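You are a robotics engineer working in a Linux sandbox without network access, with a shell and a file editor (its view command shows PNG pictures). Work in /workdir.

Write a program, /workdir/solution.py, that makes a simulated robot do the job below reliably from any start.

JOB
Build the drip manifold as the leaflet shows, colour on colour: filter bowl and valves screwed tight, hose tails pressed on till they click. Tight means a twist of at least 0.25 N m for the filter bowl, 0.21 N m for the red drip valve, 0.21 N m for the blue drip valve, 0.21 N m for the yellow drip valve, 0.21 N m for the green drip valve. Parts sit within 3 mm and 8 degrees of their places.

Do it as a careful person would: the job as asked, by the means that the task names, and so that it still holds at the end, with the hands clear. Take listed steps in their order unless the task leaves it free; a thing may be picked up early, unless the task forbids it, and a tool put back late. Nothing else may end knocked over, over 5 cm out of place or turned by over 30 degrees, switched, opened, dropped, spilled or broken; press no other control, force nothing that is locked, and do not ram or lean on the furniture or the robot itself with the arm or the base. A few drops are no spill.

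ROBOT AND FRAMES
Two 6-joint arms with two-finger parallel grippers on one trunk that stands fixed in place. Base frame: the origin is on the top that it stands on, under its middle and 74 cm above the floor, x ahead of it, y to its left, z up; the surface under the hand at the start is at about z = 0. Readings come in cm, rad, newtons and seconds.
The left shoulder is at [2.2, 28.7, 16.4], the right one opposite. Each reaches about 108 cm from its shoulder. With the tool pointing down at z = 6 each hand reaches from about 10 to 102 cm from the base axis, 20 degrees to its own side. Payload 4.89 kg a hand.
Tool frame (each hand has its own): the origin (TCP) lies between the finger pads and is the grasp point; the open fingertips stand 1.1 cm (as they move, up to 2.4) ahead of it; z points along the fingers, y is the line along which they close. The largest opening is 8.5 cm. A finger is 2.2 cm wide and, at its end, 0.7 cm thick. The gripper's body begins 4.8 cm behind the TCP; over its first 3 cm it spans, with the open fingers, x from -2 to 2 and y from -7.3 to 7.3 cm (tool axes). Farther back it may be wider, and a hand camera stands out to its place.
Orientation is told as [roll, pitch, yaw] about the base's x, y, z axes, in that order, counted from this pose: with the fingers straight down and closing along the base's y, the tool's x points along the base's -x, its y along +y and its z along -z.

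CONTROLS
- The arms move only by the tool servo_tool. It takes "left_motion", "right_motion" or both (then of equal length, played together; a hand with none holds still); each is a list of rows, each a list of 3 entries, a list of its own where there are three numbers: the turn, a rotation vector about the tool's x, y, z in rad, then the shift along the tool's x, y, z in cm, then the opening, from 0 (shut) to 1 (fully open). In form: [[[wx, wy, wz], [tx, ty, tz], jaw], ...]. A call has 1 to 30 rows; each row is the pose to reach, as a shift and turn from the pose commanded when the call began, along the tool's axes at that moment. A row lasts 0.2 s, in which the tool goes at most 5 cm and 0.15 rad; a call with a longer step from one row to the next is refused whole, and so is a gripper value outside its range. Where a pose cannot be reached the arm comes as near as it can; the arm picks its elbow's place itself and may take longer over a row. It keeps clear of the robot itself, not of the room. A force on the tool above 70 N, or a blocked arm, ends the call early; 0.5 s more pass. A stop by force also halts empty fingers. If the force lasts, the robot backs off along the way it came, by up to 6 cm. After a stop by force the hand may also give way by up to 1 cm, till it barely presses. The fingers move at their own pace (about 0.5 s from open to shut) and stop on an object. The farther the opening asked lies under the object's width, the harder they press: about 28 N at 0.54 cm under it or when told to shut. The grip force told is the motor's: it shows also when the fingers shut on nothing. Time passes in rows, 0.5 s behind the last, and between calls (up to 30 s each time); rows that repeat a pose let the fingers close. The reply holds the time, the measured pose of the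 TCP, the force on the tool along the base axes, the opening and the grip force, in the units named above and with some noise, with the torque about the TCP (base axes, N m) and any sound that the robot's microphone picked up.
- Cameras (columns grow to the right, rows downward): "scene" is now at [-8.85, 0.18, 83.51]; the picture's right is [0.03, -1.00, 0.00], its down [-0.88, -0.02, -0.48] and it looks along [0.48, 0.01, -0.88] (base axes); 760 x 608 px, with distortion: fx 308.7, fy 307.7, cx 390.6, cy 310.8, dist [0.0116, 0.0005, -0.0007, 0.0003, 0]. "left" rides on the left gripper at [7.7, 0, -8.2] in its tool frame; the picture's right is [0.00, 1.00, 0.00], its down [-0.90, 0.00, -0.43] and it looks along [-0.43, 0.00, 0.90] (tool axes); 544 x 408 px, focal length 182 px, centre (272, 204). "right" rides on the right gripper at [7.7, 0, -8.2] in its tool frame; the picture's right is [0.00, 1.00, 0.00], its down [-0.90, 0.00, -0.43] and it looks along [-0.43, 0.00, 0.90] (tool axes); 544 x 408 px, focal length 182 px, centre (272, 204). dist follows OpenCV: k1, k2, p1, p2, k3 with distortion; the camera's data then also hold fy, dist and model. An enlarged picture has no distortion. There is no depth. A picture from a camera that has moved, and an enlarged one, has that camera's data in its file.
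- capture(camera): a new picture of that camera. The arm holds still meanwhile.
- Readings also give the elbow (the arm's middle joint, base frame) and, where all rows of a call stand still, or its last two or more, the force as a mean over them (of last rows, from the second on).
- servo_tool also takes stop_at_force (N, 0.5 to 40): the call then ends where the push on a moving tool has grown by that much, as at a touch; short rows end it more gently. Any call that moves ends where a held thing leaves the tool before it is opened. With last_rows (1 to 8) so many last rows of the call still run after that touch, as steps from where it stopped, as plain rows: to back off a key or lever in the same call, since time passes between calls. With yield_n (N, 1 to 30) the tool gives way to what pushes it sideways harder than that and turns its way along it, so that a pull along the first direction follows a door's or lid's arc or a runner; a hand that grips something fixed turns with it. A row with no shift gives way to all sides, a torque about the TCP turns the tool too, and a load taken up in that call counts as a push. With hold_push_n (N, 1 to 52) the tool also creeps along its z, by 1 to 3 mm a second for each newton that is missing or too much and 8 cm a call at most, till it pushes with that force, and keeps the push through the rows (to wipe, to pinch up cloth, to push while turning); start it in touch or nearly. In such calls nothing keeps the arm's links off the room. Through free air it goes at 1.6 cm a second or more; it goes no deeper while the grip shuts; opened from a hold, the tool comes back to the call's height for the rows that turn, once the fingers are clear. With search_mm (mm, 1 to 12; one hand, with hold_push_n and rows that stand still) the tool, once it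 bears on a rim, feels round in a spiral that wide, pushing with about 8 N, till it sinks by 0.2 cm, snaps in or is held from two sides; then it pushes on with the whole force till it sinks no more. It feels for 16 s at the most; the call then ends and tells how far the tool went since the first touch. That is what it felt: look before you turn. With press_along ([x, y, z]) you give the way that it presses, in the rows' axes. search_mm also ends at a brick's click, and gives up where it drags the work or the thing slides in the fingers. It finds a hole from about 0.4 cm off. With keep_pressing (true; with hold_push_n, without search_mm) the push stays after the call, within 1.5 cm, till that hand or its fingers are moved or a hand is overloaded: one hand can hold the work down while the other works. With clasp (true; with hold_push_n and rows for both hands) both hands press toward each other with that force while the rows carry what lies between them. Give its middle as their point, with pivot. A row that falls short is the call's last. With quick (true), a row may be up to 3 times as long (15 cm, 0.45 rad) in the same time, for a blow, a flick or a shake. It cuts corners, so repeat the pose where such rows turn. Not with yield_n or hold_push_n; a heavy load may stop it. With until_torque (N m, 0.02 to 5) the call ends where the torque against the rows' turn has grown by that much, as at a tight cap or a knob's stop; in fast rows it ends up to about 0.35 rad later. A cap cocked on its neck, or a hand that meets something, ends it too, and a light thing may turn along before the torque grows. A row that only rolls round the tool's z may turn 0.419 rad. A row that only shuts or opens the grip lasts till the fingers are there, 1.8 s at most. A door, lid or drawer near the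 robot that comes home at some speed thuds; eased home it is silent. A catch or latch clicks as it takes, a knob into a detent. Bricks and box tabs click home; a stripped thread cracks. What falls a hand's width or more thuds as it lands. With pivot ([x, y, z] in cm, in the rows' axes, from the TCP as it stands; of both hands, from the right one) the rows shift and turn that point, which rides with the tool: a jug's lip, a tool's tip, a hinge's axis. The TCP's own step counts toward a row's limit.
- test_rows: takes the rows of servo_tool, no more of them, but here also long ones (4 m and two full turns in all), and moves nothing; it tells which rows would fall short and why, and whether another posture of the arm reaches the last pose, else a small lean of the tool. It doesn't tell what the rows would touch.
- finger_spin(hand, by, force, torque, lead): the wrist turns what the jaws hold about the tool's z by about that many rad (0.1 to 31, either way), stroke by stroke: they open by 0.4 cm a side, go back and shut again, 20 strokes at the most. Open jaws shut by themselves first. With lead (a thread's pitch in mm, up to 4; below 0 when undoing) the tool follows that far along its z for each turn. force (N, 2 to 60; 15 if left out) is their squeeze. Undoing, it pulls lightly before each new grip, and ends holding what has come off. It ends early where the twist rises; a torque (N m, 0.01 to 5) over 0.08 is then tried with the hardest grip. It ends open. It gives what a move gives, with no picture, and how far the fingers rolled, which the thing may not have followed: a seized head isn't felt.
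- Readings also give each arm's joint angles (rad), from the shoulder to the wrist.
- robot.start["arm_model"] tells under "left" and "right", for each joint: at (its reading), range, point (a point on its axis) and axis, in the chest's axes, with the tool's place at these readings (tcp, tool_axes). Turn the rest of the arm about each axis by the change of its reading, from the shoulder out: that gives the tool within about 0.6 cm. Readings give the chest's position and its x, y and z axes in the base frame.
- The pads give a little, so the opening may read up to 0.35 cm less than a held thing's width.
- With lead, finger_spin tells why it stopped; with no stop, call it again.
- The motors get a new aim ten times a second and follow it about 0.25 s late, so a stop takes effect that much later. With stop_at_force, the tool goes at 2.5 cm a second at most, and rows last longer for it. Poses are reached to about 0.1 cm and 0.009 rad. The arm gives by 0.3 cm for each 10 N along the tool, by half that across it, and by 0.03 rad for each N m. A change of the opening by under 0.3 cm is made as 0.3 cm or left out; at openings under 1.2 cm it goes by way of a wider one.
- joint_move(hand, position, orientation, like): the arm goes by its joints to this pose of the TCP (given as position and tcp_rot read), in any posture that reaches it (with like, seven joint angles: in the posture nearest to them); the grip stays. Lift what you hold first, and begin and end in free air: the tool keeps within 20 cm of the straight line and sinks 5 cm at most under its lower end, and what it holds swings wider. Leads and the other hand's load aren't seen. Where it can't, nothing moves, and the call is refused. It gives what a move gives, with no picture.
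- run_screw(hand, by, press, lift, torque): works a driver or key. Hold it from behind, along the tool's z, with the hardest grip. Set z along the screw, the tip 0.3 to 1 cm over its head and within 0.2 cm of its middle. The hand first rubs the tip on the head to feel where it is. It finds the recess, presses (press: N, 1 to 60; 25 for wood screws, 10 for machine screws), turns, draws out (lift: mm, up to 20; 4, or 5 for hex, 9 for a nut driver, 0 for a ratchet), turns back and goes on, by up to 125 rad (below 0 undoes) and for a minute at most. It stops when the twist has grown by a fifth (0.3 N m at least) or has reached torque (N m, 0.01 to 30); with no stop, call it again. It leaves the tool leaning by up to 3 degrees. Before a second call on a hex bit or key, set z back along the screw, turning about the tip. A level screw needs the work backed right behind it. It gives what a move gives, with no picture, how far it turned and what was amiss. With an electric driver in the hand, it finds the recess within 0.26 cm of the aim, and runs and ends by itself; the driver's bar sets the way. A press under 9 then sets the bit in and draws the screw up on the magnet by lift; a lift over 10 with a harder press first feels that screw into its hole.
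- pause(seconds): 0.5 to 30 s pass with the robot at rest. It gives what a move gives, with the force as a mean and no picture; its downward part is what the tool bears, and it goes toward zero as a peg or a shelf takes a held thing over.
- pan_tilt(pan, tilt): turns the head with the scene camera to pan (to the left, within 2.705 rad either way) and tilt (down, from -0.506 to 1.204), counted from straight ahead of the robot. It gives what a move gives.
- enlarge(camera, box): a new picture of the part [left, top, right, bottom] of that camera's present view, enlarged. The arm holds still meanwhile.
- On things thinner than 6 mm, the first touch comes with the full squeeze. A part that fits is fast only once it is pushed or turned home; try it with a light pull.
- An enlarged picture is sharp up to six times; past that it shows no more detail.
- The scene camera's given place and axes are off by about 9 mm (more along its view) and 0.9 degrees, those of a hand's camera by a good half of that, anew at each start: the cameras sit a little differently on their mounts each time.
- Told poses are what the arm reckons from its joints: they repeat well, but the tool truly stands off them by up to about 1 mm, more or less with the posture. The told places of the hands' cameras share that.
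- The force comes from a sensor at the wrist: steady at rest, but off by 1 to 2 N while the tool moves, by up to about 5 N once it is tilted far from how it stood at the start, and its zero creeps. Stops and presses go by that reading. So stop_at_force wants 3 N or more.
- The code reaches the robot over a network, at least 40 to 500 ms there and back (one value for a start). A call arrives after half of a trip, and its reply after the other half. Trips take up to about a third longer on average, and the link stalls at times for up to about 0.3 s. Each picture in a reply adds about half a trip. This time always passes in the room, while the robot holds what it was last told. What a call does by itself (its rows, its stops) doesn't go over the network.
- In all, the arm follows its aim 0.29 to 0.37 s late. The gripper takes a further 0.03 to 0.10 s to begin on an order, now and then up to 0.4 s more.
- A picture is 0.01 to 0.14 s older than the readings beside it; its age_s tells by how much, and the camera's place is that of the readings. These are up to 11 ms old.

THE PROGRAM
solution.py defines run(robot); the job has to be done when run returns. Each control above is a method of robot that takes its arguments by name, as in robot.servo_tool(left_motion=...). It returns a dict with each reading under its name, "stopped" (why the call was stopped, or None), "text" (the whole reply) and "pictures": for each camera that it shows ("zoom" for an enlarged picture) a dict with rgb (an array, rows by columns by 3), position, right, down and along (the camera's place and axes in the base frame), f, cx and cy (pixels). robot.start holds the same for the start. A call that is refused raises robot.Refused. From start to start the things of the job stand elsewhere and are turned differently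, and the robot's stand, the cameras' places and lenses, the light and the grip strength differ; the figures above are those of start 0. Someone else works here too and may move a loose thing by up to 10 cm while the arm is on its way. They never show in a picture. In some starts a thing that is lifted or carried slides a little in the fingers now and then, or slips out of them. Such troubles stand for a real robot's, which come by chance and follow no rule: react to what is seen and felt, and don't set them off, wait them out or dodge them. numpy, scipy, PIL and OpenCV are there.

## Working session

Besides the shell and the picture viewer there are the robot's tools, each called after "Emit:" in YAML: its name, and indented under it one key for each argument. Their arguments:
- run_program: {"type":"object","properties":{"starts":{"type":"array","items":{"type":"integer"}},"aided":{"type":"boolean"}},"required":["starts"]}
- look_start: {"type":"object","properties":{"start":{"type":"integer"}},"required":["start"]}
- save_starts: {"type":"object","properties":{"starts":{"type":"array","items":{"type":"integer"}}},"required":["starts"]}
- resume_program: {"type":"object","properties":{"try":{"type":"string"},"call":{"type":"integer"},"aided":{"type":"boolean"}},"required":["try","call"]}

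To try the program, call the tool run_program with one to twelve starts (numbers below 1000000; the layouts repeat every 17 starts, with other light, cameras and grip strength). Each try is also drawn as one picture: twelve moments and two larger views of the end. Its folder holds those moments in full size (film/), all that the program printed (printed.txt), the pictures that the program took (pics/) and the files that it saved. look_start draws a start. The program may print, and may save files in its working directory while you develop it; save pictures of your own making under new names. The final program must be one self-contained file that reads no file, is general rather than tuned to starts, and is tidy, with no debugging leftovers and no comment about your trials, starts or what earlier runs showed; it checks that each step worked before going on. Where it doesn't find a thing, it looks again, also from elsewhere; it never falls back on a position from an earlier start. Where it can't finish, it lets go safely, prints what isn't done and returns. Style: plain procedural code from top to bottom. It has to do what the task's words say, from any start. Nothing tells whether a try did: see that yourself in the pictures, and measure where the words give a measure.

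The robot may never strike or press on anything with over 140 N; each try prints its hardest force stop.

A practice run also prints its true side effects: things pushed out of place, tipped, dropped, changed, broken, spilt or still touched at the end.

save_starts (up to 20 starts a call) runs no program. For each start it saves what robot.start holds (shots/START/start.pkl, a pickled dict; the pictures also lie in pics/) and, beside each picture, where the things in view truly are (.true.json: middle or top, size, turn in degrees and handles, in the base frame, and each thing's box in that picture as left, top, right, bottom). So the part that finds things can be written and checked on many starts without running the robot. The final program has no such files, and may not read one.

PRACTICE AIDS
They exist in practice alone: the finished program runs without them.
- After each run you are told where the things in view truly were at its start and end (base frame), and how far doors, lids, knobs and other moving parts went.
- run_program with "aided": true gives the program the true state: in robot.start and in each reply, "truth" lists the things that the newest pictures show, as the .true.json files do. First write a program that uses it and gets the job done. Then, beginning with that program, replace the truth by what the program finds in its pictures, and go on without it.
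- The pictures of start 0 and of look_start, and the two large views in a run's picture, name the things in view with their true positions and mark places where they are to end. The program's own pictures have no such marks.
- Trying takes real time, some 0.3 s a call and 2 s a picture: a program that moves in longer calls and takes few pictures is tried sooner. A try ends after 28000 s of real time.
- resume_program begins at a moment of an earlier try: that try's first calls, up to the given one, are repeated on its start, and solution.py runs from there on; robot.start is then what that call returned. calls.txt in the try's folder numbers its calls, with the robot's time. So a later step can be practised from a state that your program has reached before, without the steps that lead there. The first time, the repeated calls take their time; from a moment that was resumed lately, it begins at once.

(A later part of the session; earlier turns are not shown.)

Emit:
run_program:
  starts: [71,80,81,73,75,78,79,82,85,86,87,91]
  aided: true

```text
start 71: the program ran to its end; ended at 2404 s after 1672 calls; force stops 0; side effects: none; picture: runs/029_start71/film.png
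truly, at the start (base frame, cm): manifold board middle [32.3, 12.0, 4.0], turned -90.0 degrees; filter seal middle [44.8, 33.5, 1.9], turned -90.0 degrees; filter screen middle [49.5, 54.8, 3.7], turned -44.0 degrees; valve washer middle [36.8, 41.0, 1.9], turned -90.0 degrees; valve washer middle [36.8, 33.5, 1.9], turned -90.0 degrees; valve washer middle [29.8, 41.0, 1.9], turned -90.0 degrees; valve washer middle [29.8, 33.5, 1.9], turned -90.0 degrees; filter bowl middle [36.2, 51.2, 4.3], turned 105.0 degrees; red drip valve middle [56.4, -25.1, 1.5], turned -140.0 degrees; red hose tail middle [29.7, -16.6, 3.4], turned -67.0 degrees; blue drip valve middle [45.6, 11.5, 2.9], turned 95.0 degrees; blue hose tail middle [33.7, -25.4, 3.4], turned -19.0 degrees; yellow drip valve middle [42.9, -29.8, 3.8], turned -166.0 degrees; yellow hose tail middle [36.1, -10.7, 3.4], turned 8.0 degrees; green drip valve middle [55.6, -17.3, 1.4], turned 89.0 degrees; green hose tail middle [36.8, -19.3, 3.4], turned -19.0 degrees
truly, at the end (base frame, cm): manifold board middle [32.0, 12.0, 4.0], turned -89.0 degrees; filter seal middle [36.4, 18.7, 6.4], turned -90.0 degrees; filter screen middle [36.4, 18.6, 9.0], turned 13.0 degrees; valve washer middle [33.0, 30.7, 1.1], turned -113.0 degrees; valve washer middle [36.2, 30.0, 1.1], turned -106.0 degrees; valve washer middle [28.5, 15.2, 6.4], turned 57.0 degrees; valve washer middle [28.6, 8.7, 6.4], turned 165.0 degrees; filter bowl middle [36.4, 18.6, 10.0], turned 94.0 degrees; red drip valve middle [28.4, 21.9, 9.5], turned -161.0 degrees; red hose tail middle [28.4, 21.8, 13.1], turned -10.0 degrees; blue drip valve middle [28.5, 15.3, 9.5], turned 150.0 degrees; blue hose tail middle [28.5, 15.2, 13.1], turned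 121.0 degrees; yellow drip valve middle [28.6, 8.7, 9.5], turned -179.0 degrees; yellow hose tail middle [28.6, 8.6, 13.1], turned 73.0 degrees; green drip valve middle [28.7, 2.1, 9.5], turned -166.0 degrees; green hose tail middle [28.7, 2.0, 13.1], turned -123.0 degrees
real 2422 cpu 97 pics 300 setbacks 1 mounted 13
wscD1 oseD1 bboD1 owaD5-FAIL owaD1 owaD3 owaD5-FAIL gvaD1 yvaD1 bvaD1 rva0 gta0 ytaD1 btaD1 rtaD1

start 80: the program ran to its end; ended at 1752 s after 1242 calls; force stops 1, the hardest at 70 N; side effects: none; picture: runs/029_start80/film.png
truly, at the start (base frame, cm): manifold board middle [32.4, 3.0, 4.0], turned -89.0 degrees; filter seal middle [44.8, 23.5, 1.9], turned -90.0 degrees; filter screen middle [51.3, 43.0, 2.8], turned 41.0 degrees; valve washer middle [36.8, 31.0, 1.9], turned -90.0 degrees; valve washer middle [36.8, 23.5, 1.9], turned -90.0 degrees; valve washer middle [29.8, 31.0, 1.9], turned -90.0 degrees; valve washer middle [29.8, 23.5, 1.9], turned -90.0 degrees; filter bowl middle [51.7, 35.4, 3.9], turned -72.0 degrees; red drip valve middle [32.9, -29.2, 3.8], turned 145.0 degrees; red hose tail middle [30.2, -17.8, 3.4], turned 108.0 degrees; blue drip valve middle [43.7, -8.5, 1.4], turned 157.0 degrees; blue hose tail middle [32.4, -41.4, 3.4], turned -45.0 degrees; yellow drip valve middle [44.7, -47.5, 1.4], turned 24.0 degrees; yellow hose tail middle [41.1, -19.6, 3.4], turned 170.0 degrees; green drip valve middle [37.8, -39.4, 3.8], turned -17.0 degrees; green hose tail middle [39.5, -28.3, 3.4], turned -149.0 degrees
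truly, at the end (base frame, cm): manifold board middle [30.6, 1.7, 4.0], turned -91.0 degrees; filter seal middle [35.4, 8.3, 6.4], turned -80.0 degrees; filter screen middle [51.5, 30.0, 1.9], turned 62.0 degrees; valve washer middle [27.4, 11.6, 6.4], turned -159.0 degrees; valve washer middle [27.1, -8.1, 6.4], turned -171.0 degrees; valve washer middle [27.2, -1.5, 6.4], turned 95.0 degrees; valve washer middle [27.3, 5.0, 6.4], turned -16.0 degrees; filter bowl middle [35.3, 8.3, 10.0], turned 7.0 degrees; red drip valve middle [27.3, 11.7, 9.5], turned -150.0 degrees; red hose tail middle [27.4, 11.7, 13.1], turned 152.0 degrees; blue drip valve middle [27.2, 5.0, 9.5], turned -52.0 degrees; blue hose tail middle [27.3, 5.1, 13.1], turned 84.0 degrees; yellow drip valve middle [27.2, -1.4, 9.5], turned 172.0 degrees; yellow hose tail middle [27.2, -1.5, 13.1], turned -139.0 degrees; green drip valve middle [30.9, -13.5, 1.5], turned -91.0 degrees; green hose tail middle [39.5, -28.3, 3.4], turned -149.0 degrees
real 1875 cpu 87 pics 240 setbacks 0 mounted 12
wscD5-FAIL ose0 bbo0 owa0 owaD2 owaD1 owaD1 gvaD5-FAIL yvaD1 bva0 rva0 ytaD1 btaD1 rta0

start 81: the program ran to its end; ended at 2275 s after 1483 calls; force stops 0; side effects: none; picture: runs/029_start81/film.png
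truly, at the start (base frame, cm): manifold board middle [32.3, 2.0, 4.0], turned -90.0 degrees; filter seal middle [43.9, 23.6, 1.9], turned -91.0 degrees; filter screen middle [32.3, 39.0, 3.7], turned 175.0 degrees; valve washer middle [36.1, 31.3, 1.9], turned -91.0 degrees; valve washer middle [35.9, 23.8, 1.9], turned -91.0 degrees; valve washer middle [29.1, 31.5, 1.9], turned -91.0 degrees; valve washer middle [28.9, 24.0, 1.9], turned -91.0 degrees; filter bowl middle [50.9, 38.6, 4.0], turned 68.0 degrees; red drip valve middle [38.8, -31.5, 3.8], turned 84.0 degrees; red hose tail middle [40.5, -16.8, 3.4], turned 100.0 degrees; blue drip valve middle [46.5, -9.3, 1.4], turned -130.0 degrees; blue hose tail middle [37.9, -46.5, 1.4], turned 4.0 degrees; yellow drip valve middle [55.9, -41.2, 1.4], turned 114.0 degrees; yellow hose tail middle [29.9, -15.2, 3.4], turned -4.0 degrees; green drip valve middle [55.3, -30.9, 1.5], turned -123.0 degrees; green hose tail middle [32.1, -31.2, 3.4], turned -169.0 degrees
truly, at the end (base frame, cm): manifold board middle [32.0, 2.6, 4.0], turned -93.0 degrees; filter seal middle [36.9, 8.9, 6.4], turned -82.0 degrees; filter screen middle [36.9, 8.9, 9.0], turned -111.0 degrees; valve washer middle [28.0, -7.1, 6.4], turned 22.0 degrees; valve washer middle [28.7, 6.1, 6.4], turned 10.0 degrees; valve washer middle [28.4, -0.6, 6.4], turned 173.0 degrees; valve washer middle [29.2, 12.6, 6.4], turned 10.0 degrees; filter bowl middle [58.7, 35.9, 3.4], turned -163.0 degrees; red drip valve middle [29.2, 12.7, 9.5], turned 153.0 degrees; red hose tail middle [29.2, 12.6, 13.1], turned -154.0 degrees; blue drip valve middle [28.8, 6.1, 9.5], turned 150.0 degrees; blue hose tail middle [28.8, 6.1, 13.1], turned 44.0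 degrees; yellow drip valve middle [28.4, -0.6, 9.5], turned -31.0 degrees; yellow hose tail middle [28.4, -0.5, 13.1], turned 177.0 degrees; green drip valve middle [28.0, -7.2, 9.5], turned -14.0 degrees; green hose tail middle [28.0, -7.1, 13.1], turned 51.0 degrees
real 2275 cpu 87 pics 274 setbacks 1 mounted 14
wsc0 ose0 bboD5-FAIL owaD2 owaD1 owa0 owa0 gvaD1 yva0 bva1 rvaD1 gtaD1 ytaD1 bta0 rtaD1

start 73: the program ran to its end; ended at 2794 s after 1469 calls; force stops 0; side effects: none; picture: runs/029_start73/film.png
truly, at the start (base frame, cm): manifold board middle [39.2, 12.8, 4.0], turned -83.0 degrees; filter seal middle [44.8, 33.5, 1.9], turned -90.0 degrees; filter screen middle [37.2, 47.2, 3.7], turned 79.0 degrees; valve washer middle [36.8, 41.0, 1.9], turned -90.0 degrees; valve washer middle [36.8, 33.5, 1.9], turned -90.0 degrees; valve washer middle [29.8, 41.0, 1.9], turned -90.0 degrees; valve washer middle [29.8, 33.5, 1.9], turned -90.0 degrees; filter bowl middle [37.9, 54.8, 4.3], turned -132.0 degrees; red drip valve middle [31.3, -22.9, 3.8], turned 74.0 degrees; red hose tail middle [34.0, -11.8, 3.4], turned -100.0 degrees; blue drip valve middle [44.7, -7.8, 3.8], turned -90.0 degrees; blue hose tail middle [44.1, -18.8, 3.4], turned -90.0 degrees; yellow drip valve middle [41.4, -34.9, 1.4], turned 6.0 degrees; yellow hose tail middle [37.1, -6.8, 3.4], turned -63.0 degrees; green drip valve middle [54.7, -17.8, 1.7], turned 107.0 degrees; green hose tail middle [33.0, -36.5, 1.6], turned -179.0 degrees
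truly, at the end (base frame, cm): manifold board middle [39.2, 13.2, 4.0], turned -85.0 degrees; filter seal middle [38.6, 21.1, 4.3], turned 22.0 degrees; filter screen middle [36.4, 30.4, 2.3], turned -115.0 degrees; valve washer middle [36.7, 3.0, 6.4], turned 170.0 degrees; valve washer middle [36.8, 33.8, 1.9], turned -95.0 degrees; valve washer middle [32.8, 11.8, 2.3], turned 141.0 degrees; valve washer middle [35.5, 16.2, 6.4], turned 111.0 degrees; filter bowl middle [43.2, 20.2, 10.0], turned 150.0 degrees; red drip valve middle [34.9, 22.9, 9.5], turned -159.0 degrees; red hose tail middle [34.9, 22.8, 13.1], turned -39.0 degrees; blue drip valve middle [35.4, 16.2, 9.5], turned -47.0 degrees; blue hose tail middle [35.5, 16.2, 13.1], turned -69.0 degrees; yellow drip valve middle [36.1, 9.7, 9.5], turned 170.0 degrees; yellow hose tail middle [36.1, 9.6, 13.1], turned 167.0 degrees; green drip valve middle [36.7, 3.0, 9.5], turned 3.0 degrees; green hose tail middle [36.7, 3.1, 13.1], turned 29.0 degrees
real 2594 cpu 112 pics 268 setbacks 0 mounted 11
wscD5-FAIL oseD5-FAIL bbo1 owa0 owaD5-FAIL owa1 owaD5-FAIL gva0 yva0 bvaD1 rvaD1 gta0 yta0 btaD1 rta0

start 75: the program ran to its end; ended at 3417 s after 2179 calls; force stops 0; side effects: none; picture: runs/029_start75/film.png
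truly, at the start (base frame, cm): manifold board middle [32.3, 2.0, 4.0], turned -90.0 degrees; filter seal middle [44.8, 23.5, 1.9], turned -90.0 degrees; filter screen middle [48.8, 33.3, 3.7], turned 30.0 degrees; valve washer middle [36.8, 31.0, 1.9], turned -90.0 degrees; valve washer middle [36.8, 23.5, 1.9], turned -90.0 degrees; valve washer middle [29.8, 31.0, 1.9], turned -90.0 degrees; valve washer middle [29.8, 23.5, 1.9], turned -90.0 degrees; filter bowl middle [38.0, 41.0, 4.3], turned -55.0 degrees; red drip valve middle [54.2, -24.3, 1.4], turned 81.0 degrees; red hose tail middle [38.3, -24.1, 3.4], turned 39.0 degrees; blue drip valve middle [47.8, -6.0, 2.9], turned -148.0 degrees; blue hose tail middle [55.5, -37.8, 1.3], turned 96.0 degrees; yellow drip valve middle [30.9, -36.8, 3.8], turned 10.0 degrees; yellow hose tail middle [29.2, -16.7, 3.4], turned -2.0 degrees; green drip valve middle [38.8, -36.6, 3.8], turned 65.0 degrees; green hose tail middle [37.6, -31.2, 3.4], turned 44.0 degrees
truly, at the end (base frame, cm): manifold board middle [32.1, 1.6, 4.0], turned -90.0 degrees; filter seal middle [36.8, 8.2, 6.4], turned -34.0 degrees; filter screen middle [36.7, 8.2, 9.0], turned 138.0 degrees; valve washer middle [28.7, -8.3, 6.4], turned -101.0 degrees; valve washer middle [28.7, 4.8, 6.4], turned -16.0 degrees; valve washer middle [28.8, -1.7, 6.4], turned -179.0 degrees; valve washer middle [28.8, 11.4, 6.4], turned 72.0 degrees; filter bowl middle [36.7, 8.2, 10.0], turned -9.0 degrees; red drip valve middle [28.8, 11.4, 9.5], turned 33.0 degrees; red hose tail middle [28.7, 11.5, 13.3], turned 98.0 degrees; blue drip valve middle [28.8, 4.9, 9.5], turned 155.0 degrees; blue hose tail middle [28.7, 4.9, 13.1], turned 3.0 degrees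; yellow drip valve middle [28.8, -1.7, 9.5], turned 161.0 degrees; yellow hose tail middle [28.7, -1.7, 13.1], turned -150.0 degrees; green drip valve middle [28.7, -8.4, 9.5], turned -5.0 degrees; green hose tail middle [28.8, -8.3, 13.3], turned -47.0 degrees
WATCHDOG
real 3300 cpu 298 pics 500 setbacks 3 mounted 13
wscD1 oseD1 bboD1 owaD1 owa0 owa0 owaD1 gva0 yvaD1 bvaD3 rva0 gtaD5-FAIL yta0 btaD1

start 78: the program ran to its end; ended at 2163 s after 1239 calls; force stops 0; side effects: none; picture: runs/029_start78/film.png
truly, at the start (base frame, cm): manifold board middle [32.3, 12.0, 4.0], turned -90.0 degrees; filter seal middle [44.8, 33.5, 1.9], turned -90.0 degrees; filter screen middle [37.9, 50.9, 3.7], turned -78.0 degrees; valve washer middle [36.8, 41.0, 1.9], turned -90.0 degrees; valve washer middle [36.8, 33.5, 1.9], turned -90.0 degrees; valve washer middle [29.8, 41.0, 1.9], turned -90.0 degrees; valve washer middle [29.8, 33.5, 1.9], turned -90.0 degrees; filter bowl middle [44.8, 56.9, 4.0], turned 109.0 degrees; red drip valve middle [47.8, -21.3, 3.8], turned -7.0 degrees; red hose tail middle [38.6, -10.4, 3.4], turned -8.0 degrees; blue drip valve middle [48.2, -5.4, 3.8], turned -107.0 degrees; blue hose tail middle [30.5, -27.7, 3.4], turned -171.0 degrees; yellow drip valve middle [55.5, -31.3, 1.7], turned 85.0 degrees; yellow hose tail middle [30.5, -8.4, 3.4], turned -21.0 degrees; green drip valve middle [44.7, -14.6, 3.8], turned -90.0 degrees; green hose tail middle [38.0, -21.8, 3.4], turned -66.0 degrees
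truly, at the end (base frame, cm): manifold board middle [31.6, 12.5, 4.0], turned -90.0 degrees; filter seal middle [36.2, 19.0, 6.4], turned -93.0 degrees; filter screen middle [36.1, 19.1, 9.0], turned -33.0 degrees; valve washer middle [28.2, 15.8, 6.4], turned -45.0 degrees; valve washer middle [28.3, 2.6, 6.4], turned 164.0 degrees; valve washer middle [28.2, 9.1, 6.4], turned 149.0 degrees; valve washer middle [29.3, 27.6, 0.8], turned -32.0 degrees; filter bowl middle [36.2, 19.1, 10.0], turned 130.0 degrees; red drip valve middle [28.2, 22.3, 9.5], turned 39.0 degrees; red hose tail middle [28.1, 22.4, 13.1], turned -49.0 degrees; blue drip valve middle [28.2, 15.8, 9.5], turned 154.0 degrees; blue hose tail middle [28.2, 15.8, 13.1], turned -79.0 degrees; yellow drip valve middle [28.2, 9.1, 9.5], turned -6.0 degrees; yellow hose tail middle [28.2, 9.2, 13.1], turned -140.0 degrees; green drip valve middle [28.3, 2.6, 9.5], turned -178.0 degrees; green hose tail middle [28.3, 2.6, 13.1], turned -170.0 degrees
real 2170 cpu 70 pics 223 setbacks 1 mounted 14
wsc0 oseD1 bbo0 owa0 owa0 owa0 owaD5-FAIL gvaD1 yvaD0 bvaD2 rva0 gtaD1 yta0 bta0 rtaD1

start 79: the program ran to its end; ended at 1838 s after 1266 calls; force stops 0; side effects: none; picture: runs/029_start79/film.png
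truly, at the start (base frame, cm): manifold board middle [32.3, 2.0, 4.0], turned -90.0 degrees; filter seal middle [44.8, 23.5, 1.9], turned -90.0 degrees; filter screen middle [42.0, 33.8, 3.7], turned 101.0 degrees; valve washer middle [36.8, 31.0, 1.9], turned -90.0 degrees; valve washer middle [36.8, 23.5, 1.9], turned -90.0 degrees; valve washer middle [29.8, 31.0, 1.9], turned -90.0 degrees; valve washer middle [29.8, 23.5, 1.9], turned -90.0 degrees; filter bowl middle [45.8, 47.3, 4.0], turned 91.0 degrees; red drip valve middle [32.4, -32.2, 3.8], turned -13.0 degrees; red hose tail middle [29.9, -25.3, 3.4], turned 105.0 degrees; blue drip valve middle [47.7, -9.7, 2.9], turned 174.0 degrees; blue hose tail middle [46.5, -21.3, 3.4], turned -1.0 degrees; yellow drip valve middle [46.5, -40.3, 3.8], turned -157.0 degrees; yellow hose tail middle [29.8, -18.7, 3.4], turned -68.0 degrees; green drip valve middle [54.9, -27.5, 1.5], turned -105.0 degrees; green hose tail middle [38.0, -28.4, 3.4], turned 180.0 degrees
truly, at the end (base frame, cm): manifold board middle [31.9, 1.9, 4.0], turned -89.0 degrees; filter seal middle [52.1, 21.1, 2.4], turned -77.0 degrees; filter screen middle [36.3, 8.6, 9.0], turned -149.0 degrees; valve washer middle [31.7, 4.9, 2.3], turned 69.0 degrees; valve washer middle [28.5, 5.2, 6.4], turned -13.0 degrees; valve washer middle [28.7, -8.1, 6.4], turned -179.0 degrees; valve washer middle [28.3, 11.7, 6.4], turned 47.0 degrees; filter bowl middle [36.3, 8.6, 10.0], turned 141.0 degrees; red drip valve middle [31.5, -1.2, 3.5], turned -162.0 degrees; red hose tail middle [29.9, -25.3, 3.4], turned 105.0 degrees; blue drip valve middle [28.4, 5.2, 9.5], turned 154.0 degrees; blue hose tail middle [28.4, 5.2, 13.1], turned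 75.0 degrees; yellow drip valve middle [28.6, -1.4, 9.5], turned 159.0 degrees; yellow hose tail middle [28.5, -1.4, 13.1], turned 158.0 degrees; green drip valve middle [28.7, -8.1, 9.5], turned -6.0 degrees; green hose tail middle [28.7, -8.0, 13.1], turned -156.0 degrees
real 1897 cpu 125 pics 253 setbacks 0 mounted 11
wscD1 oseD5-FAIL bboD1 owa0 owaD5-FAIL owa0 owa0 gvaD1 yva0 bvaD2 rvaD5-FAIL gtaD1 yta0 bta0

start 82: the program ran to its end; ended at 2362 s after 1596 calls; force stops 0; side effects: none; picture: runs/029_start82/film.png
truly, at the start (base frame, cm): manifold board middle [32.3, 12.0, 4.0], turned -90.0 degrees; filter seal middle [44.8, 33.5, 1.9], turned -90.0 degrees; filter screen middle [49.3, 39.7, 3.7], turned 15.0 degrees; valve washer middle [36.8, 41.0, 1.9], turned -90.0 degrees; valve washer middle [36.8, 33.5, 1.9], turned -90.0 degrees; valve washer middle [29.8, 41.0, 1.9], turned -90.0 degrees; valve washer middle [29.8, 33.5, 1.9], turned -90.0 degrees; filter bowl middle [33.3, 51.6, 4.3], turned -4.0 degrees; red drip valve middle [45.6, -17.8, 3.8], turned -153.0 degrees; red hose tail middle [31.7, -15.5, 3.4], turned 44.0 degrees; blue drip valve middle [48.4, -8.9, 3.8], turned -176.0 degrees; blue hose tail middle [38.4, -20.8, 3.4], turned -14.0 degrees; yellow drip valve middle [41.7, -30.6, 3.8], turned -35.0 degrees; yellow hose tail middle [39.4, -8.2, 3.4], turned -26.0 degrees; green drip valve middle [30.6, -26.9, 3.8], turned -52.0 degrees; green hose tail middle [48.5, -28.1, 3.4], turned 49.0 degrees
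truly, at the end (base frame, cm): manifold board middle [31.9, 12.6, 4.0], turned -89.0 degrees; filter seal middle [36.4, 19.4, 6.4], turned -77.0 degrees; filter screen middle [36.4, 19.2, 9.0], turned 91.0 degrees; valve washer middle [32.8, 25.1, 2.3], turned -144.0 degrees; valve washer middle [33.4, 5.9, 3.8], turned 16.0 degrees; valve washer middle [29.0, 25.5, 3.8], turned 171.0 degrees; valve washer middle [28.4, 22.4, 6.4], turned 15.0 degrees; filter bowl middle [36.4, 19.3, 10.0], turned -171.0 degrees; red drip valve middle [28.4, 22.4, 9.5], turned 2.0 degrees; red hose tail middle [28.4, 22.5, 13.1], turned -68.0 degrees; blue drip valve middle [28.5, 15.9, 9.5], turned -176.0 degrees; blue hose tail middle [28.5, 15.9, 13.1], turned 62.0 degrees; yellow drip valve middle [28.6, 9.3, 9.5], turned -170.0 degrees; yellow hose tail middle [28.6, 9.3, 13.1], turned -145.0 degrees; green drip valve middle [28.7, 2.7, 9.5], turned -178.0 degrees; green hose tail middle [28.7, 2.7, 13.1], turned 49.0 degrees
real 2335 cpu 91 pics 304 setbacks 2 mounted 12
wsc0 oseD1 bboD3 owaD5-FAIL owaD5-FAIL owaD5-FAIL owa0 gvaD1 yva0 bva0 rvaD1 gta2 yta0 bta0 rtaD2

start 85: the program ran to its end; ended at 1957 s after 1374 calls; force stops 0; side effects: none; picture: runs/029_start85/film.png
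truly, at the start (base frame, cm): manifold board middle [32.3, 2.0, 4.0], turned -90.0 degrees; filter seal middle [44.8, 23.5, 1.9], turned -90.0 degrees; filter screen middle [42.7, 37.3, 3.7], turned 103.0 degrees; valve washer middle [36.8, 31.0, 1.9], turned -90.0 degrees; valve washer middle [36.8, 23.5, 1.9], turned -90.0 degrees; valve washer middle [29.8, 31.0, 1.9], turned -90.0 degrees; valve washer middle [29.8, 23.5, 1.9], turned -90.0 degrees; filter bowl middle [33.6, 38.4, 4.3], turned -16.0 degrees; red drip valve middle [52.7, -47.5, 1.4], turned 114.0 degrees; red hose tail middle [40.7, -20.1, 3.4], turned 106.0 degrees; blue drip valve middle [45.6, 14.2, 2.9], turned 167.0 degrees; blue hose tail middle [38.8, -46.7, 1.5], turned -9.0 degrees; yellow drip valve middle [35.7, -33.9, 3.8], turned -76.0 degrees; yellow hose tail middle [35.1, -25.7, 3.4], turned 65.0 degrees; green drip valve middle [46.0, -24.0, 3.8], turned 160.0 degrees; green hose tail middle [52.8, -31.7, 1.4], turned -99.0 degrees
truly, at the end (base frame, cm): manifold board middle [31.7, 1.8, 4.0], turned -91.0 degrees; filter seal middle [36.5, 8.3, 6.4], turned 80.0 degrees; filter screen middle [36.5, 8.3, 9.0], turned 176.0 degrees; valve washer middle [28.1, -8.0, 6.4], turned 177.0 degrees; valve washer middle [28.2, -1.5, 6.4], turned -167.0 degrees; valve washer middle [28.4, 5.2, 6.4], turned -32.0 degrees; valve washer middle [28.5, 11.7, 6.4], turned 42.0 degrees; filter bowl middle [36.4, 8.3, 10.0], turned 49.0 degrees; red drip valve middle [28.5, 11.7, 9.5], turned -1.0 degrees; red hose tail middle [31.5, 3.4, 4.6], turned 161.0 degrees; blue drip valve middle [28.4, 5.3, 9.5], turned 142.0 degrees; blue hose tail middle [28.4, 5.2, 13.1], turned 111.0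 degrees; yellow drip valve middle [28.2, -1.3, 9.5], turned -173.0 degrees; yellow hose tail middle [28.2, -1.4, 13.1], turned -22.0 degrees; green drip valve middle [28.0, -8.1, 9.5], turned -24.0 degrees; green hose tail middle [28.1, -8.0, 13.1], turned -80.0 degrees
real 2089 cpu 79 pics 255 setbacks 5 mounted 14
wsc0 oseD1 bboD1 owa0 owa0 owa0 owaD1 gvaD1 yvaD1 bva0 rvaD1 gtaD1 ytaD1 btaD1 rtaD5-FAIL

start 86: the program ran to its end; ended at 1702 s after 1109 calls; force stops 0; side effects: none; picture: runs/029_start86/film.png
truly, at the start (base frame, cm): manifold board middle [32.3, 12.0, 4.0], turned -90.0 degrees; filter seal middle [44.8, 33.5, 1.9], turned -90.0 degrees; filter screen middle [41.7, 52.3, 3.7], turned 167.0 degrees; valve washer middle [36.8, 41.0, 1.9], turned -90.0 degrees; valve washer middle [36.8, 33.5, 1.9], turned -90.0 degrees; valve washer middle [29.8, 41.0, 1.9], turned -90.0 degrees; valve washer middle [29.8, 33.5, 1.9], turned -90.0 degrees; filter bowl middle [50.7, 57.0, 3.8], turned 8.0 degrees; red drip valve middle [52.1, -37.2, 1.5], turned -165.0 degrees; red hose tail middle [32.4, -12.4, 3.4], turned -123.0 degrees; blue drip valve middle [46.3, 3.2, 2.9], turned 171.0 degrees; blue hose tail middle [44.1, -23.8, 3.4], turned 156.0 degrees; yellow drip valve middle [41.6, -36.4, 1.4], turned 16.0 degrees; yellow hose tail middle [40.2, -6.0, 3.4], turned 177.0 degrees; green drip valve middle [57.0, -22.9, 1.4], turned 135.0 degrees; green hose tail middle [32.7, -22.1, 3.4], turned -77.0 degrees
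truly, at the end (base frame, cm): manifold board middle [32.0, 12.5, 4.0], turned -90.0 degrees; filter seal middle [36.6, 19.1, 6.4], turned -39.0 degrees; filter screen middle [36.6, 19.0, 9.0], turned -133.0 degrees; valve washer middle [28.6, 9.1, 6.4], turned 164.0 degrees; valve washer middle [28.7, 2.5, 6.4], turned 165.0 degrees; valve washer middle [28.6, 15.8, 6.4], turned 60.0 degrees; valve washer middle [28.6, 22.3, 6.4], turned -77.0 degrees; filter bowl middle [36.6, 19.1, 10.0], turned 52.0 degrees; red drip valve middle [28.6, 22.4, 9.5], turned -158.0 degrees; red hose tail middle [28.6, 22.4, 13.1], turned -63.0 degrees; blue drip valve middle [33.3, 10.9, 3.5], turned -21.0 degrees; blue hose tail middle [44.1, -23.8, 3.4], turned 156.0 degrees; yellow drip valve middle [28.7, 9.2, 9.5], turned 155.0 degrees; yellow hose tail middle [28.7, 9.2, 13.1], turned 13.0 degrees; green drip valve middle [28.7, 2.5, 9.5], turned -18.0 degrees; green hose tail middle [28.7, 2.6, 13.1], turned 30.0 degrees
real 1819 cpu 62 pics 205 setbacks 0 mounted 13
wsc0 oseD2 bbo0 owaD1 owaD1 owa0 owaD1 gva0 yva0 bvaD5-FAIL rva0 gtaD1 yta0 rta0

start 87: the program ran to its end; ended at 3760 s after 2080 calls; force stops 0; side effects: none; picture: runs/029_start87/film.png
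truly, at the start (base frame, cm): manifold board middle [32.3, 2.0, 4.0], turned -90.0 degrees; filter seal middle [44.8, 23.5, 1.9], turned -90.0 degrees; filter screen middle [49.0, 34.0, 3.7], turned 70.0 degrees; valve washer middle [36.8, 31.0, 1.9], turned -90.0 degrees; valve washer middle [36.8, 23.5, 1.9], turned -90.0 degrees; valve washer middle [29.8, 31.0, 1.9], turned -90.0 degrees; valve washer middle [29.8, 23.5, 1.9], turned -90.0 degrees; filter bowl middle [40.6, 47.1, 4.0], turned 179.0 degrees; red drip valve middle [44.2, -29.9, 3.8], turned 11.0 degrees; red hose tail middle [27.9, -24.9, 3.4], turned 21.0 degrees; blue drip valve middle [47.6, 3.2, 2.9], turned -105.0 degrees; blue hose tail middle [30.5, -40.2, 3.4], turned -62.0 degrees; yellow drip valve middle [48.0, -37.4, 3.8], turned 40.0 degrees; yellow hose tail middle [42.9, -24.6, 3.4], turned 151.0 degrees; green drip valve middle [39.3, -41.3, 3.8], turned -30.0 degrees; green hose tail middle [41.8, -34.9, 3.4], turned -87.0 degrees
truly, at the end (base frame, cm): manifold board middle [31.7, 2.2, 4.0], turned -88.0 degrees; filter seal middle [41.5, 8.3, 1.4], turned -122.0 degrees; filter screen middle [50.8, 22.1, 1.8], turned 180.0 degrees; valve washer middle [28.5, -7.8, 6.4], turned -179.0 degrees; valve washer middle [28.0, 12.0, 6.4], turned -41.0 degrees; valve washer middle [28.4, -1.2, 6.4], turned -179.0 degrees; valve washer middle [28.2, 5.4, 6.4], turned -14.0 degrees; filter bowl middle [36.1, 8.9, 10.0], turned -104.0 degrees; red drip valve middle [28.0, 11.9, 9.5], turned 39.0 degrees; red hose tail middle [0.6, -6.2, 1.3], turned -151.0 degrees; blue drip valve middle [28.1, 5.3, 9.5], turned -38.0 degrees; blue hose tail middle [28.2, 5.4, 13.1], turned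 -106.0 degrees; yellow drip valve middle [28.3, -1.3, 9.5], turned -27.0 degrees; yellow hose tail middle [28.4, -1.2, 13.1], turned 46.0 degrees; green drip valve middle [28.5, -7.7, 9.5], turned -173.0 degrees; green hose tail middle [28.5, -7.8, 13.1], turned 18.0 degrees
WATCHDOG
real 3300 cpu 222 pics 485 setbacks 4 mounted 12
wscD5-FAIL ose5-FAIL bbo0 owa0 owaD2 owa0 owa1 gva0 yva0 bva0 rvaD1 gtaD1 yta0 btaD1

start 91: the program ran to its end; ended at 2187 s after 1290 calls; force stops 0; side effects: none; picture: runs/029_start91/film.png
truly, at the start (base frame, cm): manifold board middle [32.5, 12.7, 4.0], turned -91.0 degrees; filter seal middle [44.0, 34.0, 1.9], turned -89.0 degrees; filter screen middle [51.3, 42.6, 2.8], turned -19.0 degrees; valve washer middle [35.9, 41.3, 1.9], turned -89.0 degrees; valve washer middle [36.0, 33.8, 1.9], turned -89.0 degrees; valve washer middle [28.9, 41.2, 1.9], turned -89.0 degrees; valve washer middle [29.0, 33.7, 1.9], turned -89.0 degrees; filter bowl middle [32.3, 54.9, 4.3], turned 140.0 degrees; red drip valve middle [46.5, -11.0, 3.8], turned 16.0 degrees; red hose tail middle [41.4, -15.6, 3.4], turned 12.0 degrees; blue drip valve middle [45.9, 0.9, 2.9], turned -49.0 degrees; blue hose tail middle [34.5, -35.8, 1.5], turned -10.0 degrees; yellow drip valve middle [55.9, -19.5, 1.4], turned 62.0 degrees; yellow hose tail middle [29.0, -16.1, 3.4], turned -33.0 degrees; green drip valve middle [59.0, -11.3, 1.4], turned 42.0 degrees; green hose tail middle [41.9, -23.9, 3.4], turned 109.0 degrees
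truly, at the end (base frame, cm): manifold board middle [32.1, 13.2, 4.0], turned -91.0 degrees; filter seal middle [36.9, 19.7, 6.4], turned -80.0 degrees; filter screen middle [36.9, 19.6, 9.0], turned -11.0 degrees; valve washer middle [28.7, 9.9, 6.4], turned 149.0 degrees; valve washer middle [28.5, 3.3, 6.4], turned -137.0 degrees; valve washer middle [28.9, 23.1, 6.4], turned 135.0 degrees; filter bowl middle [36.9, 19.6, 10.0], turned 155.0 degrees; red drip valve middle [29.0, 23.1, 9.5], turned 36.0 degrees; red hose tail middle [29.0, 23.1, 13.1], turned 93.0 degrees; blue drip valve middle [28.7, 16.5, 9.5], turned -57.0 degrees; blue hose tail middle [28.8, 16.5, 13.1], turned 90.0 degrees; yellow drip valve middle [28.7, 9.9, 9.5], turned 0.0 degrees; yellow hose tail middle [28.7, 9.9, 13.1], turned -155.0 degrees; green drip valve middle [59.0, -11.3, 1.4], turned 42.0 degrees; green hose tail middle [41.9, -23.9, 3.4], turned 109.0 degrees; filter parts board middle [32.0, 42.5, 1.1], turned -89.0 degrees
real 2166 cpu 81 pics 234 setbacks 1 mounted 13
wscD1 ose0 bboD1 owa0 owa0 owaD1 owaD1 gvaD5-FAIL yvaD1 bvaD1 rva0 yta0 btaD1 rtaD1
```

```bash
cd /workdir; ls; ls src dev; wc -l src/*; ls runs 2>/dev/null | tail -20
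```

```text
__pycache__
dev
layouts.txt
pics
runs
shots
solution.py
src
start0
dev:
base.py
build.sh
cal0.npy
cand0.pkl
cand1.pkl
col.pkl
debug.py
e1.py
e2.py
e3.py
e4.py
e5.py
e6.py
ed.py
ev.sh
feat.pkl
fix.pkl
fix9.pkl
lg.sh
lib.py
m1.py
m2.py
meas.py
p1.py
p2.py
p3.py
p4.py
p5.py
r1.py
r2.py
r3.py
r4.py
r5.py
r6.py
rbuild.py
sc.sh
sheet.py
stress.py
t0.py
t1.py
t10.py
t11.py
t12.py
t2.py
t20.py
t21.py
t22.py
t23.py
t24.py
t25.py
t26.py
t27.py
t3.py
t30.py
t31.py
t32.py
t33.py
t4.py
t5.py
t6.py
t7.py
t8.py
t9.py
v.py
v7.py
v9.py
w10.pkl
w9.pkl
x1.py
x2.py
x3.py
x4.py
x5.py
xbuild.sh
xh.py

src:
a_shapes.py
b_edges.py
c_find.py
d_move.py
e_plan.py
f_job.py
  250 src/a_shapes.py
  177 src/b_edges.py
  210 src/c_find.py
  202 src/d_move.py
  270 src/e_plan.py
  527 src/f_job.py
 1636 total
023_start81
023_start83
023_start84
024_start81
025_start72
026_start72
027_start72
028_start72
029_start71
029_start73
029_start75
029_start78
029_start79
029_start80
029_start81
029_start82
029_start85
029_start86
029_start87
029_start91
```

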